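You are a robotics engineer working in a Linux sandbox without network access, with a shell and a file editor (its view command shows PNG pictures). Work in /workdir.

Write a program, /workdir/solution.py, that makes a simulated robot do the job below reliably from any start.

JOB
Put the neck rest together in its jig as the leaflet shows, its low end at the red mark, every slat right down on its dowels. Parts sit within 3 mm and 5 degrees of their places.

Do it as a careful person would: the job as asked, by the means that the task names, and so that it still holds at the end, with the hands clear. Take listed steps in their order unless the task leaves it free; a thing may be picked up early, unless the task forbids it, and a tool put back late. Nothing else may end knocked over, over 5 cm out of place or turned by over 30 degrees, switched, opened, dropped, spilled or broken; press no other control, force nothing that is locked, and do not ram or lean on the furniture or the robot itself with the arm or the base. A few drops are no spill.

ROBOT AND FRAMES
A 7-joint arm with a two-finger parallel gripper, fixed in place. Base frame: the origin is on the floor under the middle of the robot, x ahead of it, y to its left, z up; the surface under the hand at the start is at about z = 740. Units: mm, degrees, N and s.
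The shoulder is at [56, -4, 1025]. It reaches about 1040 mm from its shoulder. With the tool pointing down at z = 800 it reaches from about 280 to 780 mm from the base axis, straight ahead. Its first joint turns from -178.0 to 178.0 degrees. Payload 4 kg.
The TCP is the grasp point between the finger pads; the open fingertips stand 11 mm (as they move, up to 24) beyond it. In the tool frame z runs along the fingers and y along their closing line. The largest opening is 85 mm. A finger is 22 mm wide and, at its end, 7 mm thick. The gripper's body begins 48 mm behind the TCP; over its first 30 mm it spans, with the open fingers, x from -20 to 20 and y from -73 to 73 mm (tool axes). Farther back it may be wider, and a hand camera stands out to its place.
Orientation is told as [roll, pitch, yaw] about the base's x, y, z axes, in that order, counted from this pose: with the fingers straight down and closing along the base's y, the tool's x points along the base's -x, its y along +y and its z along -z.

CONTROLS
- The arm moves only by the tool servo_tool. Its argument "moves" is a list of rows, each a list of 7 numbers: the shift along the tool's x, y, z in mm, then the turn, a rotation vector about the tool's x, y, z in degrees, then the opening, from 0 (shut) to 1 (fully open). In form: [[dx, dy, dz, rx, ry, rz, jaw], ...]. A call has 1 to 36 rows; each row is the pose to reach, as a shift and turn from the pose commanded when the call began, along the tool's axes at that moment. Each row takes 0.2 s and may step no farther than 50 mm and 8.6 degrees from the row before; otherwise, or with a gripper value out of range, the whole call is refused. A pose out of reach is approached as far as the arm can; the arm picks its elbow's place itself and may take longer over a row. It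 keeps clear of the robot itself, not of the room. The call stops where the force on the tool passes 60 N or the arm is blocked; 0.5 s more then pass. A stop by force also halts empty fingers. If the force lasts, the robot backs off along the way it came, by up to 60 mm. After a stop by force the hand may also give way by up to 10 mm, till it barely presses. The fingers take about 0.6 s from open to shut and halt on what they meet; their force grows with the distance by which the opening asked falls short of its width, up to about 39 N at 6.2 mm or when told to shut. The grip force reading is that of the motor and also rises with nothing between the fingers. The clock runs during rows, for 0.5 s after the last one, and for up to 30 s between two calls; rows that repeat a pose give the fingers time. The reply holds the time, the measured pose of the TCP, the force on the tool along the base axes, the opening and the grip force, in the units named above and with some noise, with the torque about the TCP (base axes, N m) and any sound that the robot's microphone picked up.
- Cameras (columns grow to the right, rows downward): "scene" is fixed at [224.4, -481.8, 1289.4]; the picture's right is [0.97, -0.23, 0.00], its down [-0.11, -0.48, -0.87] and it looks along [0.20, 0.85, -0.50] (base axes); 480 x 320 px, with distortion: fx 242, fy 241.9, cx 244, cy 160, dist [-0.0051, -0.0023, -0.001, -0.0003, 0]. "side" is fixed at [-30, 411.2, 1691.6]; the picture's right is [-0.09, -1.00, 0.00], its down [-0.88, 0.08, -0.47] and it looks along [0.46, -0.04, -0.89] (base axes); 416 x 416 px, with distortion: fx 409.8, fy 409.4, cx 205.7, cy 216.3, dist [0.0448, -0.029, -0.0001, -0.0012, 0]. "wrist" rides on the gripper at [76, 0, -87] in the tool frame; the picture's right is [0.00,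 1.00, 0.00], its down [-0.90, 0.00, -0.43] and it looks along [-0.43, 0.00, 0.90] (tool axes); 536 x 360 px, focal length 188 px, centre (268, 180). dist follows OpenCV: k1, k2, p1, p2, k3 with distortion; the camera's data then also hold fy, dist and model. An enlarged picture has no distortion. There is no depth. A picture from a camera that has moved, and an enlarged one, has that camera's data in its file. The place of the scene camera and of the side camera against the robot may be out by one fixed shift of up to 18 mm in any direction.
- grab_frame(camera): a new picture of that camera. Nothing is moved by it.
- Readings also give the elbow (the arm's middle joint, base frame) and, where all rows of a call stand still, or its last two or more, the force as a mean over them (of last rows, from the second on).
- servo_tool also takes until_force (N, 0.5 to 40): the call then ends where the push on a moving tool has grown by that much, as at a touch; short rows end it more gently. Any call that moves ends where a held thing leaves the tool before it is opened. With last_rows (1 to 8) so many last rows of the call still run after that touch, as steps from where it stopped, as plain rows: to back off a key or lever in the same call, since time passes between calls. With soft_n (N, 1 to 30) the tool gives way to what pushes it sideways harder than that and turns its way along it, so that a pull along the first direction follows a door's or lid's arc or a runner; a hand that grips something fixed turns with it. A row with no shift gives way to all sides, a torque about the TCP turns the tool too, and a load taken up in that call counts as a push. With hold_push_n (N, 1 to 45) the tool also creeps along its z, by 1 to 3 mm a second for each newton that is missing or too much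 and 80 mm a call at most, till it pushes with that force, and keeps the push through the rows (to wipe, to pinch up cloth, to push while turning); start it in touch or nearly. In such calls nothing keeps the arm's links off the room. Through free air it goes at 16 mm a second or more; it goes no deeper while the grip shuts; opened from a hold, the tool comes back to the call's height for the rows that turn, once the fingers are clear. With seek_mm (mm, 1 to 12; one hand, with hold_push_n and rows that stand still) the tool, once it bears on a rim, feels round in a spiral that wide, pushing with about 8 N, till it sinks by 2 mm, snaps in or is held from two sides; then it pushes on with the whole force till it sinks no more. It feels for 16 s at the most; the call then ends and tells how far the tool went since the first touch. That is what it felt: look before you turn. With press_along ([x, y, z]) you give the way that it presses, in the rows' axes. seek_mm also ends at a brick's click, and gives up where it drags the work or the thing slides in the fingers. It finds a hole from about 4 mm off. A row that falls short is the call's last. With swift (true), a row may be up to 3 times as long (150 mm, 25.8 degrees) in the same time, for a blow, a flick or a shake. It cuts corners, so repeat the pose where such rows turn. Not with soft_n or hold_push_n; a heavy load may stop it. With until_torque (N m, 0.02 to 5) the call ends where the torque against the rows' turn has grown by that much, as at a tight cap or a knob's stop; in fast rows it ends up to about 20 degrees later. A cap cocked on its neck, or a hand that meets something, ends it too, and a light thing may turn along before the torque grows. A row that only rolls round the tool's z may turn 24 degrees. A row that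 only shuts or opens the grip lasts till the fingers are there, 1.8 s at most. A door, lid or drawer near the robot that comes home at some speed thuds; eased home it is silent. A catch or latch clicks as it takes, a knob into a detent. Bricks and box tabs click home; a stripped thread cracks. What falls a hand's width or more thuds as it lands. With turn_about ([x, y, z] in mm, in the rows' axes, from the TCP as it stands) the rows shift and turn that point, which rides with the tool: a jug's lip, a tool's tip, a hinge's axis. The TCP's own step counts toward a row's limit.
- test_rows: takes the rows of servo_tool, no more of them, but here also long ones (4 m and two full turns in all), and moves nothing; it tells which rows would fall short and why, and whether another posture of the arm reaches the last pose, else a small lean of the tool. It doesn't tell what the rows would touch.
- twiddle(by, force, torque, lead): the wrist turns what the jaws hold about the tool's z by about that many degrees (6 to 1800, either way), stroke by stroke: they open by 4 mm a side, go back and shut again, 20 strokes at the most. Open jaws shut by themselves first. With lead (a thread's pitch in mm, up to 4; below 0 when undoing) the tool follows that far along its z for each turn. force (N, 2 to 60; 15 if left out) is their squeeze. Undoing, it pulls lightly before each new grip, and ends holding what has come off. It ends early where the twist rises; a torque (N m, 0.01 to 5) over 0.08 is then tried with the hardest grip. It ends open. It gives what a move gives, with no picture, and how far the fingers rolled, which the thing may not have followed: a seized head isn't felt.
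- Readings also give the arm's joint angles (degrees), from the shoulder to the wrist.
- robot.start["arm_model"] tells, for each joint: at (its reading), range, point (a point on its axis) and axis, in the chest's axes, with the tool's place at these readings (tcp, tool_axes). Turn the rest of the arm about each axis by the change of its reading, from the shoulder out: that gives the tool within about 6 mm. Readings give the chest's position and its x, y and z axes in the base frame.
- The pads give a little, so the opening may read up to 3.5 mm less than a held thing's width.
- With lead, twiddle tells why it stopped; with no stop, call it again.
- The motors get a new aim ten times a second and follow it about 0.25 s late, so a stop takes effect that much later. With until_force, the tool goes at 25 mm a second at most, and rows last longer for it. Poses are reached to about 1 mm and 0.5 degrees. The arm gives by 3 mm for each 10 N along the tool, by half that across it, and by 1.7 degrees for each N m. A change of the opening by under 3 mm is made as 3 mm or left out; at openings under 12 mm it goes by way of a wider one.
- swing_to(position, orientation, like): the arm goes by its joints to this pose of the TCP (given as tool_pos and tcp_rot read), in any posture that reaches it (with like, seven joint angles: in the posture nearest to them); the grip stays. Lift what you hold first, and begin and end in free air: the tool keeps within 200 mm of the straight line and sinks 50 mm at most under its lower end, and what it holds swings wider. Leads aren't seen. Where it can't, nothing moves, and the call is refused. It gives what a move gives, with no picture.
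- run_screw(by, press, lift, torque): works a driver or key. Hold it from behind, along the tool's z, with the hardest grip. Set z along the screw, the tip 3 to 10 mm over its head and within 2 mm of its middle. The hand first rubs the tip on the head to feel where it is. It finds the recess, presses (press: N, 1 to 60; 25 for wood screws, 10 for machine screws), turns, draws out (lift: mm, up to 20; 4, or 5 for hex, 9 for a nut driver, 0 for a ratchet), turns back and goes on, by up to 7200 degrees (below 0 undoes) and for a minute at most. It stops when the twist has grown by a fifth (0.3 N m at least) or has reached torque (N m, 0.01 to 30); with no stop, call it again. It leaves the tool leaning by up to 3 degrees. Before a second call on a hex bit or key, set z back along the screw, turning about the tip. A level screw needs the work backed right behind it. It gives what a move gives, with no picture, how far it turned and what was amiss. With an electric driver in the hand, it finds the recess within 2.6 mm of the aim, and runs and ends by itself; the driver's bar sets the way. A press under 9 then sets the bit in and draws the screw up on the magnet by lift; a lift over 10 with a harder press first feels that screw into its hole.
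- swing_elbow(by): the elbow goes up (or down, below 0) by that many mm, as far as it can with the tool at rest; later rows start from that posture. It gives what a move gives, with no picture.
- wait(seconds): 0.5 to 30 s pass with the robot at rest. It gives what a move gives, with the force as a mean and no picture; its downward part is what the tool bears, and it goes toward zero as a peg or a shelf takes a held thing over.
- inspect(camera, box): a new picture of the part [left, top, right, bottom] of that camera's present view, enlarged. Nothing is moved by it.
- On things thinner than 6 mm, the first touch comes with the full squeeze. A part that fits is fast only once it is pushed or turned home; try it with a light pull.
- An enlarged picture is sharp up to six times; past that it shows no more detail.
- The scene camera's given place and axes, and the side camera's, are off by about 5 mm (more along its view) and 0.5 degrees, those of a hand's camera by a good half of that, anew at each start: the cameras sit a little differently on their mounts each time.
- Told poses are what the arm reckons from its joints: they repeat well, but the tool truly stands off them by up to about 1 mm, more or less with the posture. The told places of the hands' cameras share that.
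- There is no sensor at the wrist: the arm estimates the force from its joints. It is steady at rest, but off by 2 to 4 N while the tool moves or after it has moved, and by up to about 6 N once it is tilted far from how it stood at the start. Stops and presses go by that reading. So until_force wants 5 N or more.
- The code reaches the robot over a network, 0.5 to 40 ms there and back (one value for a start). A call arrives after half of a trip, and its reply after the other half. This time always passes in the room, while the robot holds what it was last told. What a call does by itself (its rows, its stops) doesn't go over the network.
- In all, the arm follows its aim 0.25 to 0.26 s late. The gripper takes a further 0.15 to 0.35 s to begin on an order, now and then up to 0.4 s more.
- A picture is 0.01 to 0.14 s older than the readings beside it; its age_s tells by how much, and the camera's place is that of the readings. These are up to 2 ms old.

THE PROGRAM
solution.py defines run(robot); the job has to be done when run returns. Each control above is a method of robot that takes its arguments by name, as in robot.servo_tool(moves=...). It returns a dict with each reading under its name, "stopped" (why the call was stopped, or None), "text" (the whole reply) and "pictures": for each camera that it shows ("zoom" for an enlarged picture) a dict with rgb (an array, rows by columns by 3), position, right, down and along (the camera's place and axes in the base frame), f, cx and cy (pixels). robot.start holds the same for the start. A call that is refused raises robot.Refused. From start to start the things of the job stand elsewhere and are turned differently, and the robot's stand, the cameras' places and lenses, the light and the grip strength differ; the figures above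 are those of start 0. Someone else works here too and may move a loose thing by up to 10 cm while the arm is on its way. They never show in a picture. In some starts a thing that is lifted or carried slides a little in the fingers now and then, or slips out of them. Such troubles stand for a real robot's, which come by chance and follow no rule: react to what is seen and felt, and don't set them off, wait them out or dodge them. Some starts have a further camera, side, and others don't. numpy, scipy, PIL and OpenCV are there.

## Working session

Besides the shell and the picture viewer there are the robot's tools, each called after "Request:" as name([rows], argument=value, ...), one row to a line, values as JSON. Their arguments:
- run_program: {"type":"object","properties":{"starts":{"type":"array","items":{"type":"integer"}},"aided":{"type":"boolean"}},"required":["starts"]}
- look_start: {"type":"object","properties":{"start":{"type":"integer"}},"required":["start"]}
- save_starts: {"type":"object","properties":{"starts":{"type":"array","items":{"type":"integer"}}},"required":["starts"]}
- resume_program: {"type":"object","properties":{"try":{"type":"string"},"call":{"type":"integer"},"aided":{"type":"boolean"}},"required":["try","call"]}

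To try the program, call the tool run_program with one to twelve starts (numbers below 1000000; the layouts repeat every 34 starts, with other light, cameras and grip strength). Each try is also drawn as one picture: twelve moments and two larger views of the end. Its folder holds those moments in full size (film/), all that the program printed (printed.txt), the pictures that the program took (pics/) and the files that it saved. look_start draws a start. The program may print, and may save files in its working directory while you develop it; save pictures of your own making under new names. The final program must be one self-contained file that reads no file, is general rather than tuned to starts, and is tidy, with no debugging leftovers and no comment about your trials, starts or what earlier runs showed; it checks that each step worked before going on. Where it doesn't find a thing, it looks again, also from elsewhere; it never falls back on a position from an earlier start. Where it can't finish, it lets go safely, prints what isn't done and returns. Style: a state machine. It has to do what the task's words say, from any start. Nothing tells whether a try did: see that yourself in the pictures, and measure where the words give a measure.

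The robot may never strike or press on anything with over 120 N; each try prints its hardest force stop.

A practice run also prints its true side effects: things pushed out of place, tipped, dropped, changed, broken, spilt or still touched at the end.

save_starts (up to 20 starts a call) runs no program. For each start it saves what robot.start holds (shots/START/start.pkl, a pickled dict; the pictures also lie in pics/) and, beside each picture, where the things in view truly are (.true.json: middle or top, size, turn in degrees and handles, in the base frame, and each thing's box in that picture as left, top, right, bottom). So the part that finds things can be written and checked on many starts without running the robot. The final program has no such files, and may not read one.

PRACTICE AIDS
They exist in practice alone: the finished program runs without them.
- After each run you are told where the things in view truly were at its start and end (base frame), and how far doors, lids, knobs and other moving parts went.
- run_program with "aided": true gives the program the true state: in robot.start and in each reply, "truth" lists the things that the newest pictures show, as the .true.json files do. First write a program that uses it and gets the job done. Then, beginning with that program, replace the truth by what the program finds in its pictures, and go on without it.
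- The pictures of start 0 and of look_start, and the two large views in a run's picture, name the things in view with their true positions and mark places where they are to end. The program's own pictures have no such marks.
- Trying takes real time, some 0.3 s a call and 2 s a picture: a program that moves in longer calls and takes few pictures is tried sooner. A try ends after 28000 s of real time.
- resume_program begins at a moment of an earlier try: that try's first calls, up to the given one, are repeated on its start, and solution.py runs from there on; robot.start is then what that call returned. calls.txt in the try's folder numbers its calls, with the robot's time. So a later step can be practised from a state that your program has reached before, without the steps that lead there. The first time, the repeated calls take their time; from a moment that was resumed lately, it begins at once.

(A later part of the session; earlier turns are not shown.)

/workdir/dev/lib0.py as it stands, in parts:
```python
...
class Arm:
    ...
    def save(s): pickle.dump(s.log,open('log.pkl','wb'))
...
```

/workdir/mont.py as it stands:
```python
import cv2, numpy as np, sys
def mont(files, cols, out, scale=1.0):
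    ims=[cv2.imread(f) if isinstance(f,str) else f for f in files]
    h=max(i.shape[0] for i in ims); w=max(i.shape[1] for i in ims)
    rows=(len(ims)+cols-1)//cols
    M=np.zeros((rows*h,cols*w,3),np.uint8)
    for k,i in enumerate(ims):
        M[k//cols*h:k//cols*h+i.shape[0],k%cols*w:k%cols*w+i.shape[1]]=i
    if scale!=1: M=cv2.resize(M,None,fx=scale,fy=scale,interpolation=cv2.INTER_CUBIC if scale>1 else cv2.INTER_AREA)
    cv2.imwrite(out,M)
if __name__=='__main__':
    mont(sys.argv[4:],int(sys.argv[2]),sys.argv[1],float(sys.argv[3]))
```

View /workdir/view/a.png

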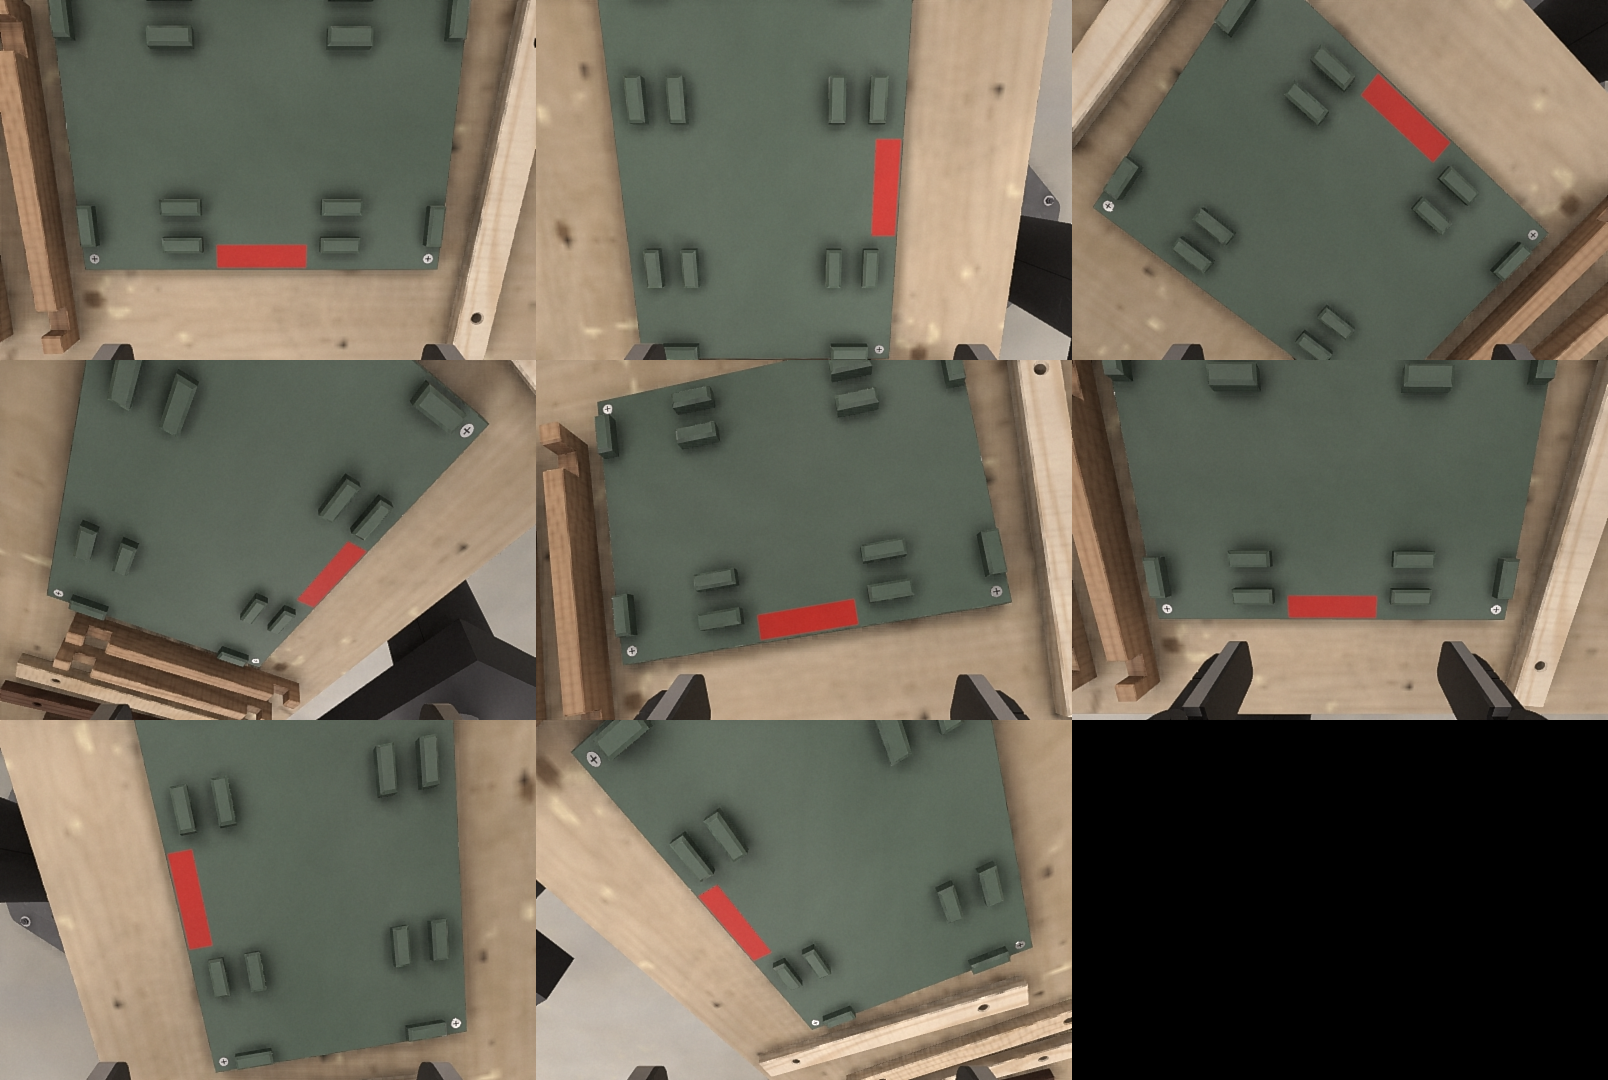

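View /workdir/view/b.png

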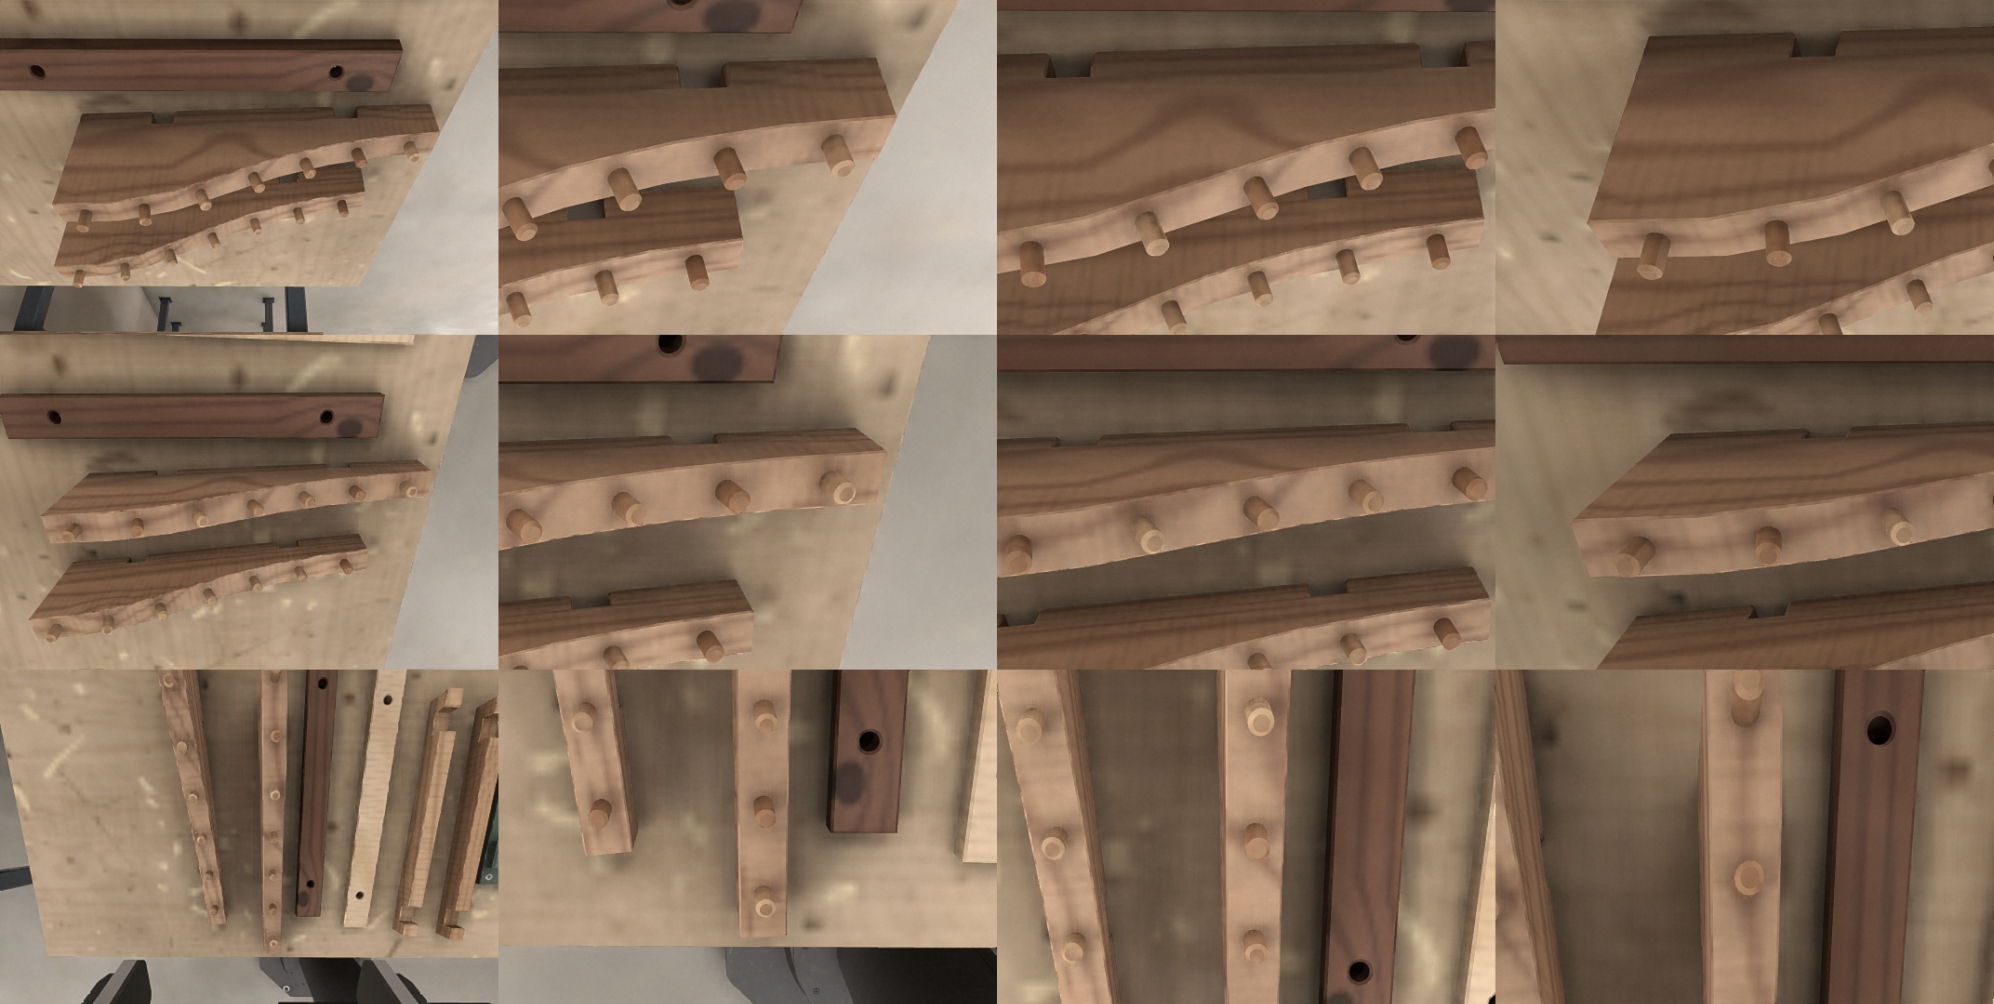

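View /workdir/view/c.png

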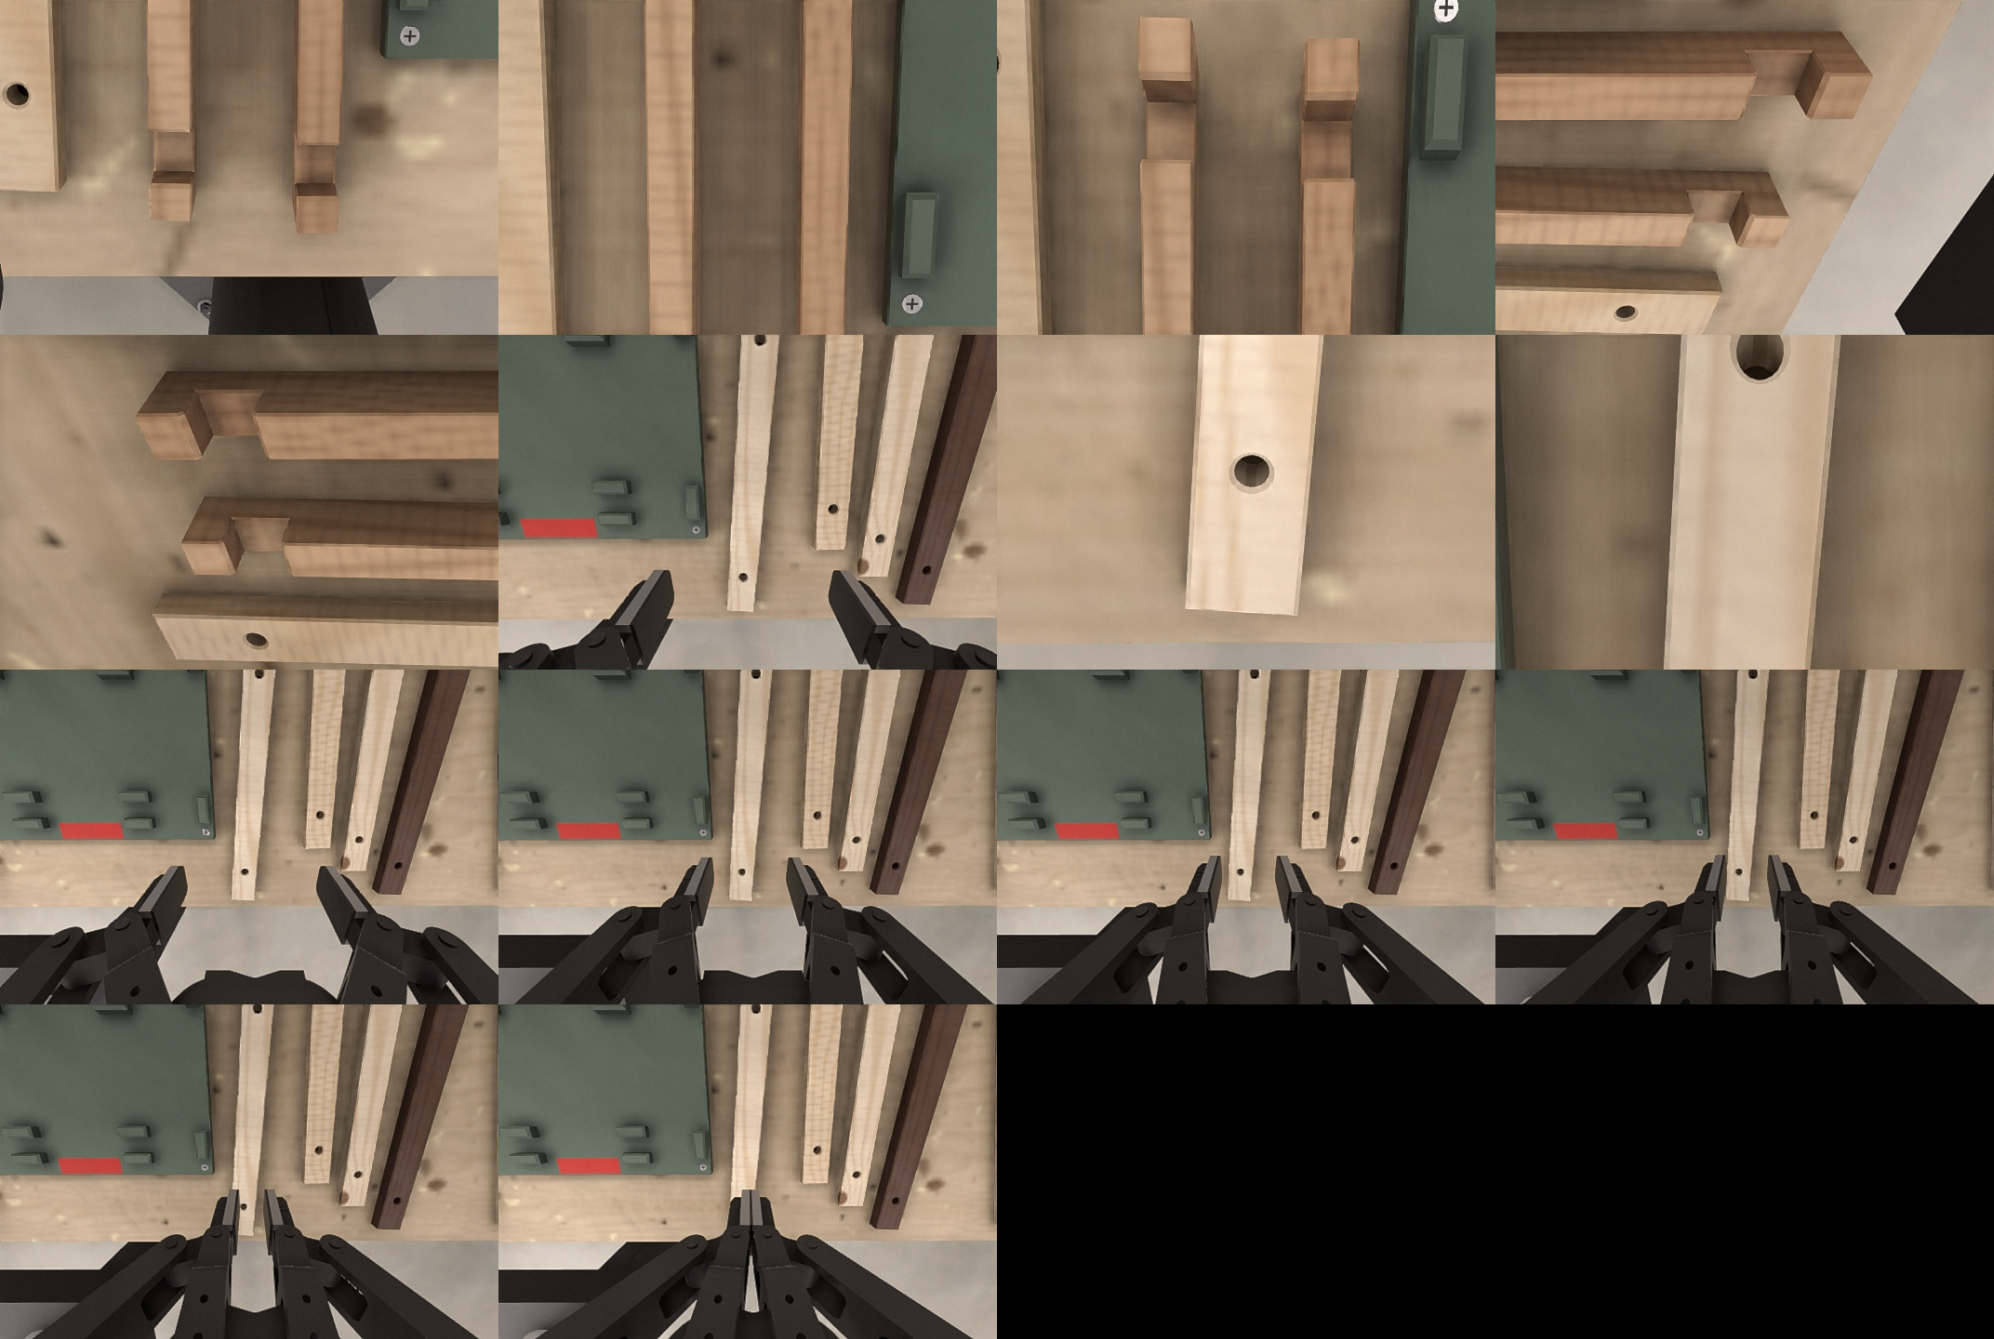

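```bash
cd /workdir; cat > dev/cal0.py <<'E'
import pickle,cv2,numpy as np
from scipy.optimize import least_squares
from scipy.spatial.transform import Rotation as Rot
np.set_printoptions(precision=2,suppress=True,linewidth=200)
L=pickle.load(open('runs/005_start5/log.pkl','rb'))
def axes(p): return np.array([p['right'],p['down'],p['along']]).T
def proj(p,X,c=np.zeros(6),h=0.5):
    A=axes(p); o=p['position']+A@c[:3]; A=A@Rot.from_rotvec(c[3:6],degrees=True).as_matrix()
    d=(np.asarray(X,float)-o)@A
    return d[...,:2]/d[...,2:]*p['f']+[p['cx']-h,p['cy']-h]
def back(p,uv,z,c=np.zeros(6),h=0.5):
    A=axes(p); o=p['position']+A@c[:3]; A=A@Rot.from_rotvec(c[3:6],degrees=True).as_matrix()
    d=A@np.array([(uv[0]+h-p['cx'])/p['f'],(uv[1]+h-p['cy'])/p['f'],1])
    return o+d*(z-o[2])/d[2]
if __name__=='__main__':
  obs=[]
  for i,l in enumerate(L):
    p=l['pic']; im=p['rgb'].astype(np.float32)
    if l['tag'] not in('jig','jaw','str','slat') or i in(29,30,31,32,33): continue
    for k,(sx,sy) in enumerate([(1,1),(1,-1),(-1,1),(-1,-1)]):
        X=np.array([433+sx*97,-165+sy*132,748.])
        g=np.mgrid[-14:14.01:0.1,-14:14.01:0.1]
        P=np.stack([X[0]+g[0],X[1]+g[1],0*g[0]+X[2]],-1)
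        uv=proj(p,P).astype(np.float32)
        if uv[140,140,0]<8 or uv[140,140,1]<8 or uv[140,140,0]>528 or uv[140,140,1]>352: continue
        o=cv2.remap(im,uv[...,0],uv[...,1],cv2.INTER_LINEAR,borderMode=cv2.BORDER_REPLICATE)
        obs.append((i,k,o))
  from mont import mont
  mont([o[2][:,:,::-1].astype(np.uint8) for o in obs],8,'view/a.png',0.6)
E
PYTHONPATH=. python3 dev/cal0.py
```

```text
Traceback (most recent call last):
  File "/workdir/dev/cal0.py", line 1, in <module>
    import pickle,cv2,numpy as np
ModuleNotFoundError: No module named 'cv2'
```

View /workdir/view/a.png

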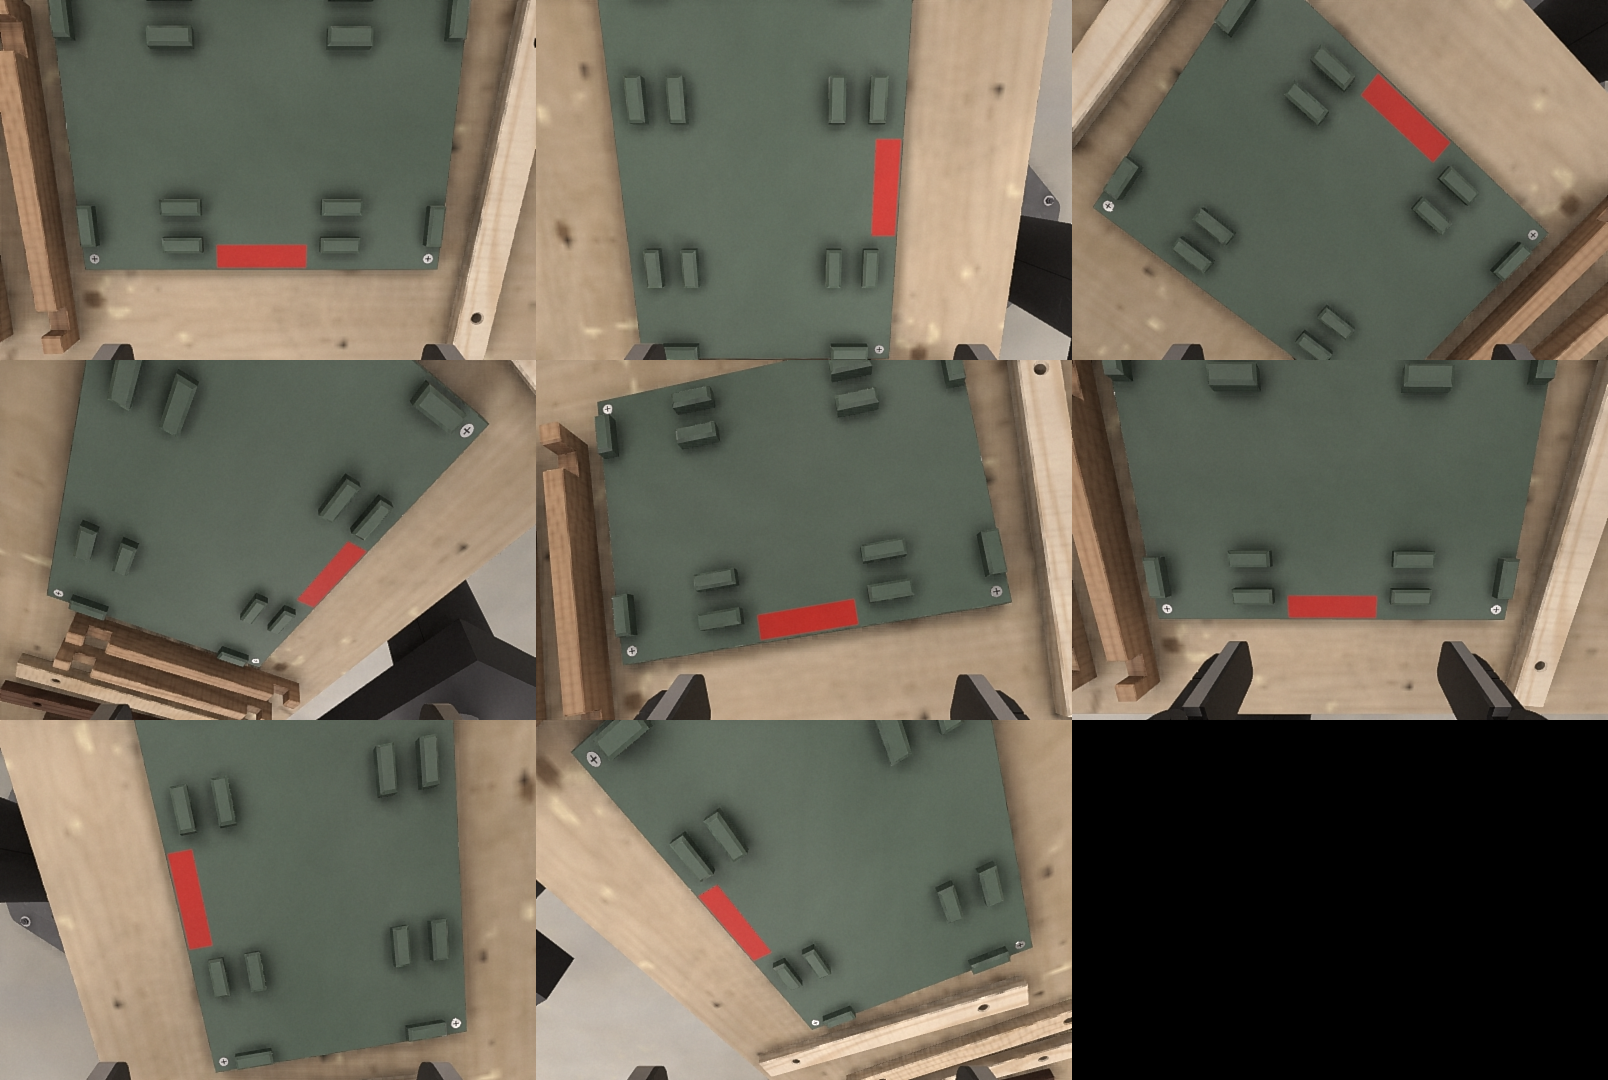

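```bash
cd /workdir; cp mont.py dev/; python3 - <<'E'
import sys; sys.path.insert(0,'dev')
from cal0 import *
# blob-based bundle on screws and red corners
def feats(p):
    im=p['rgb'].astype(np.float32)
    g=(im[...,1]-im[...,0])
    green=(g>5).astype(np.uint8)
    n,lab,st,cen=cv2.connectedComponentsWithStats(1-green,connectivity=4)
    out=[]
    for k in range(1,n):
        if 25<st[k,4]<900 and im[lab==k].mean()>100:
            m=cv2.dilate((lab==k).astype(np.uint8),np.ones((3,3)))>0
            out.append(cen[k])
    return out
obs=[]
for i,l in enumerate(L):
    if i>28: break
    for uv in feats(l['pic']):
        X=back(l['pic'],uv,748)
        for k,(sx,sy) in enumerate([(1,1),(1,-1),(-1,1),(-1,-1)]):
            if np.hypot(X[0]-(433+sx*97),X[1]-(-165+sy*132))<15: obs.append((i,sx,sy,uv)); print(i,sx,sy,X)
def res(q):
    r=[]
    for i,sx,sy,uv in obs:
        a=np.radians(q[9]); lx,ly=sx*q[10],sy*q[11]
        X=q[6:9]+[lx*np.cos(a)-ly*np.sin(a),lx*np.sin(a)+ly*np.cos(a),0]
        p=L[i]['pic']
        r+=list((proj(p,X,q[:6])-uv)*np.linalg.norm(X-p['position'])/p['f'])
    return np.array(r)
s=least_squares(res,np.r_[np.zeros(6),433,-165,748,0,97,132],loss='soft_l1',f_scale=0.3)
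print(s.x); print(res(s.x).reshape(-1,2).T); print(np.sqrt(np.diag(np.linalg.inv(s.jac.T@s.jac)))*0.3)
np.save('dev/c5.npy',s.x)
E
```

```text
[   0.    0.    0.    0.    0.    0.  433. -165.  748.    0.   97.  132.]
[]Traceback (most recent call last):
  File "<stdin>", line 31, in <module>
    ainv = _umath_linalg.inv(a, signature=signature)
    raise LinAlgError("Singular matrix")
numpy.linalg.LinAlgError: Singular matrix
```

```bash
cd /workdir; cat > dev/cal1.py <<'E'
from cal0 import *
def feats(p):
    im=p['rgb'].astype(np.float32)
    g=(im[...,1]-im[...,0])
    green=((g>2)&(im[...,1]<130)).astype(np.uint8)
    n,lab,st,cen=cv2.connectedComponentsWithStats(1-green,connectivity=4)
    out=[]
    for k in range(1,n):
        if 25<st[k,4]<900 and im[lab==k].mean()>100:
            out.append(cen[k])
    return out
obs=[]
for i,l in enumerate(L):
    if i>28: break
    for uv in feats(l['pic']):
        X=back(l['pic'],uv,748); print(i,X)
        if abs(abs(X[0]-460)-97)<25 and abs(abs(X[1]+165)-132)<25: obs.append((i,np.sign(X[0]-460),np.sign(X[1]+165),uv))
def res(q):
    r=[]
    for i,sx,sy,uv in obs:
        a=np.radians(q[9]); lx,ly=sx*q[10],sy*q[11]
        X=q[6:9]+[lx*np.cos(a)-ly*np.sin(a),lx*np.sin(a)+ly*np.cos(a),0]
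        p=L[i]['pic']
        r+=list((proj(p,X,q[:6])-uv)*np.linalg.norm(X-p['position'])/p['f'])
    return np.array(r)
s=least_squares(res,np.r_[np.zeros(6),460,-165,748,0,97,132],loss='soft_l1',f_scale=0.3)
print(s.x); print(res(s.x).reshape(-1,2).T); print(np.sqrt(np.diag(np.linalg.inv(s.jac.T@s.jac)))*0.3)
np.save('dev/c5.npy',s.x)
E
python3 dev/cal1.py
```

```text
0 [378.57 -14.1  748.  ]
0 [ 378.58 -286.78  748.  ]
1 [374.4  -14.83 748.  ]
2 [ 572.86 -285.3   748.  ]
2 [373.1  -12.92 748.  ]
3 [ 374.4  -285.53  748.  ]
4 [580.87 -12.32 748.  ]
4 [ 379.35 -287.8   748.  ]
4 [379.52 -11.82 748.  ]
5 [377.83 -11.31 748.  ]
5 [ 377.79 -289.7   748.  ]
6 [ 577.9  -283.65  748.  ]
6 [ 378.22 -283.6   748.  ]
7 [378.25 -13.97 748.  ]
7 [ 577.07 -285.71  748.  ]
7 [ 378.07 -286.4   748.  ]
8 [378.67 -22.78 748.  ]
9 [378.58 -22.77 748.  ]
10 [577.84 -22.6  748.  ]
21 [378.85 -29.9  748.  ]
25 [ 378.28 -278.97  748.  ]
28 [ 378.51 -279.13  748.  ]
[  -2.02    1.4     7.72    0.22    0.07   -0.05  474.54 -149.19  752.61    0.06   95.81  130.98]
[[ 0.16  0.18  0.03 -0.02 -0.06 -0.44  0.1   0.14  0.18  0.11  0.    0.01  0.14 -0.17 -0.15 -0.4  -0.03 -0.01  0.08 -0.05  0.02 -0.12]
 [ 0.05  0.03  0.13 -0.14  0.36 -0.1   0.14 -0.18  0.11  0.2   0.15 -0.33 -0.17 -0.1   0.38  0.14  0.1   0.01 -1.01  0.08 -0.37 -0.13]]
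[0.29 0.42 0.29 0.08 0.05 0.03 0.1  0.08 0.24 0.04 0.11 0.09]
```

```bash
cd /workdir; cat > dev/orth.py <<'E'
from cal0 import *
from mont import mont
C=np.load('dev/c5.npy')
def ortho(i,O,U,V,ur,vr,s=8,grid=10,gain=1.0,LL=None,c=None):
    p=(LL or L)[i]['pic']
    u=np.arange(ur[0],ur[1],1/s); v=np.arange(vr[1],vr[0],-1/s)
    P=np.array(O)+u[None,:,None]*np.array(U)+v[:,None,None]*np.array(V)
    uv=proj(p,P,C[:6] if c is None else c).astype(np.float32)
    o=cv2.remap(p['rgb'][:,:,::-1],uv[...,0],uv[...,1],cv2.INTER_CUBIC)
    o=np.clip(o*gain,0,255).astype(np.uint8)
    for x in range(int(np.ceil(ur[0]/grid))*grid,int(ur[1]),grid):
        for y in range(int(np.ceil(vr[0]/grid))*grid,int(vr[1]),grid):
            cv2.drawMarker(o,(int(round((x-ur[0])*s)),int(round((vr[1]-y)*s))),(255,255,0),cv2.MARKER_CROSS,5,1)
        cv2.putText(o,str(x),(int((x-ur[0])*s)-10,12),0,0.4,(0,255,255),1)
    for y in range(int(np.ceil(vr[0]/grid))*grid,int(vr[1]),grid):
        cv2.putText(o,str(y),(2,int((vr[1]-y)*s)+4),0,0.4,(0,255,255),1)
    return o
E
python3 - <<'E'
import sys; sys.path.insert(0,'dev')
from orth import *
J=C[6:9]
mont([ortho(5,[J[0],J[1],752],[0,-1,0],[1,0,0],(-150,150),(-115,-40),6,gain=1.6),
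ortho(5,[J[0],J[1],762],[0,-1,0],[1,0,0],(-150,150),(-115,-40),6,gain=1.6),
ortho(4,[J[0],J[1],752],[0,-1,0],[1,0,0],(-150,150),(40,115),6,gain=1.6),
ortho(4,[J[0],J[1],762],[0,-1,0],[1,0,0],(-150,150),(40,115),6,gain=1.6),
],1,'view/a.png')
E
```

```text
(no output)
```

View /workdir/view/a.png

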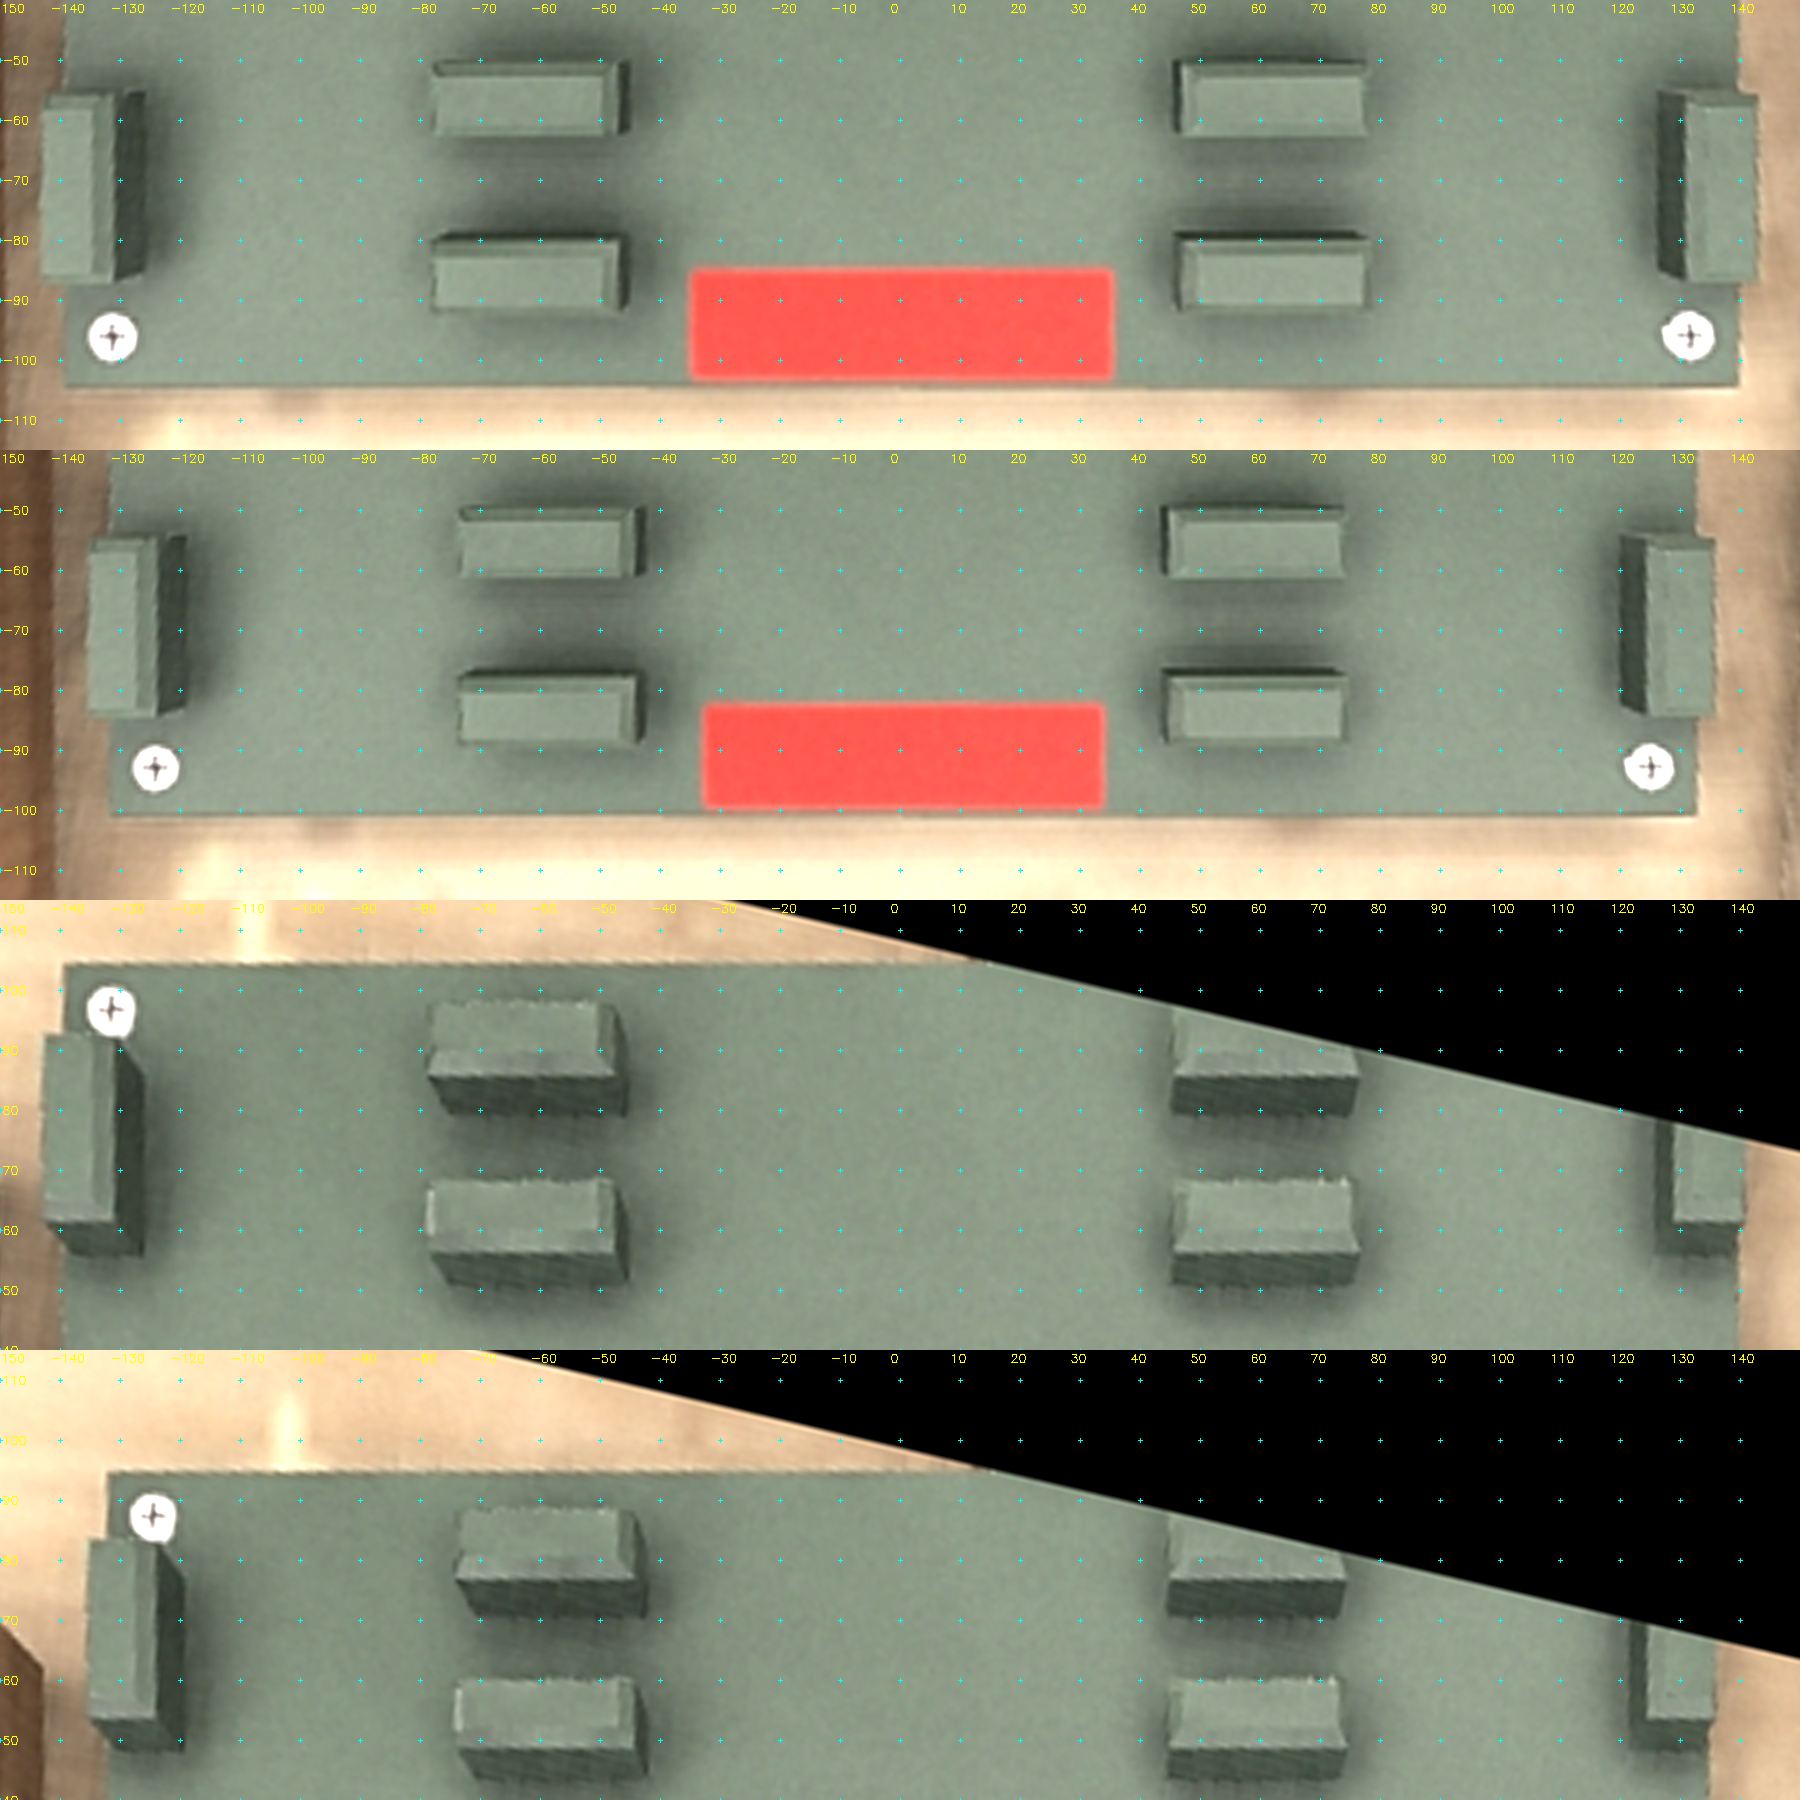

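```bash
cd /workdir; python3 - <<'E'
import sys; sys.path.insert(0,'dev')
from orth import *
mont([ortho(8,[430,16,768],[1,0,0],[0,1,0],(-135,-60),(-20,20),10),
ortho(10,[430,16,768],[1,0,0],[0,1,0],(60,135),(-20,20),10),
ortho(11,[430,8,740],[1,0,0],[0,0,1],(-135,-60),(-5,35),10,gain=1.5),
ortho(12,[430,8,740],[1,0,0],[0,0,1],(60,135),(-5,35),10,gain=1.5),
ortho(26,[429,-333,755],[np.cos(-.065),np.sin(-.065),0],[.065,1,0],(-145,-70),(-20,20),10),
ortho(27,[429,-333,755],[np.cos(-.065),np.sin(-.065),0],[.065,1,0],(70,145),(-20,20),10),
],2,'view/a.png')
a=np.radians(2.0); U=np.array([np.cos(a),np.sin(a),0]); N=np.array([-np.sin(a),np.cos(a),0])
O=np.array([425,240,740.])
mont([ortho(13,O-10*N,U,[0,0,1],(-145,145),(-10,115),6.5,gain=1.4),ortho(13,O,U,[0,0,1],(-145,145),(-10,115),6.5,gain=1.4)],1,'view/b.png')
E
```

```text
(no output)
```

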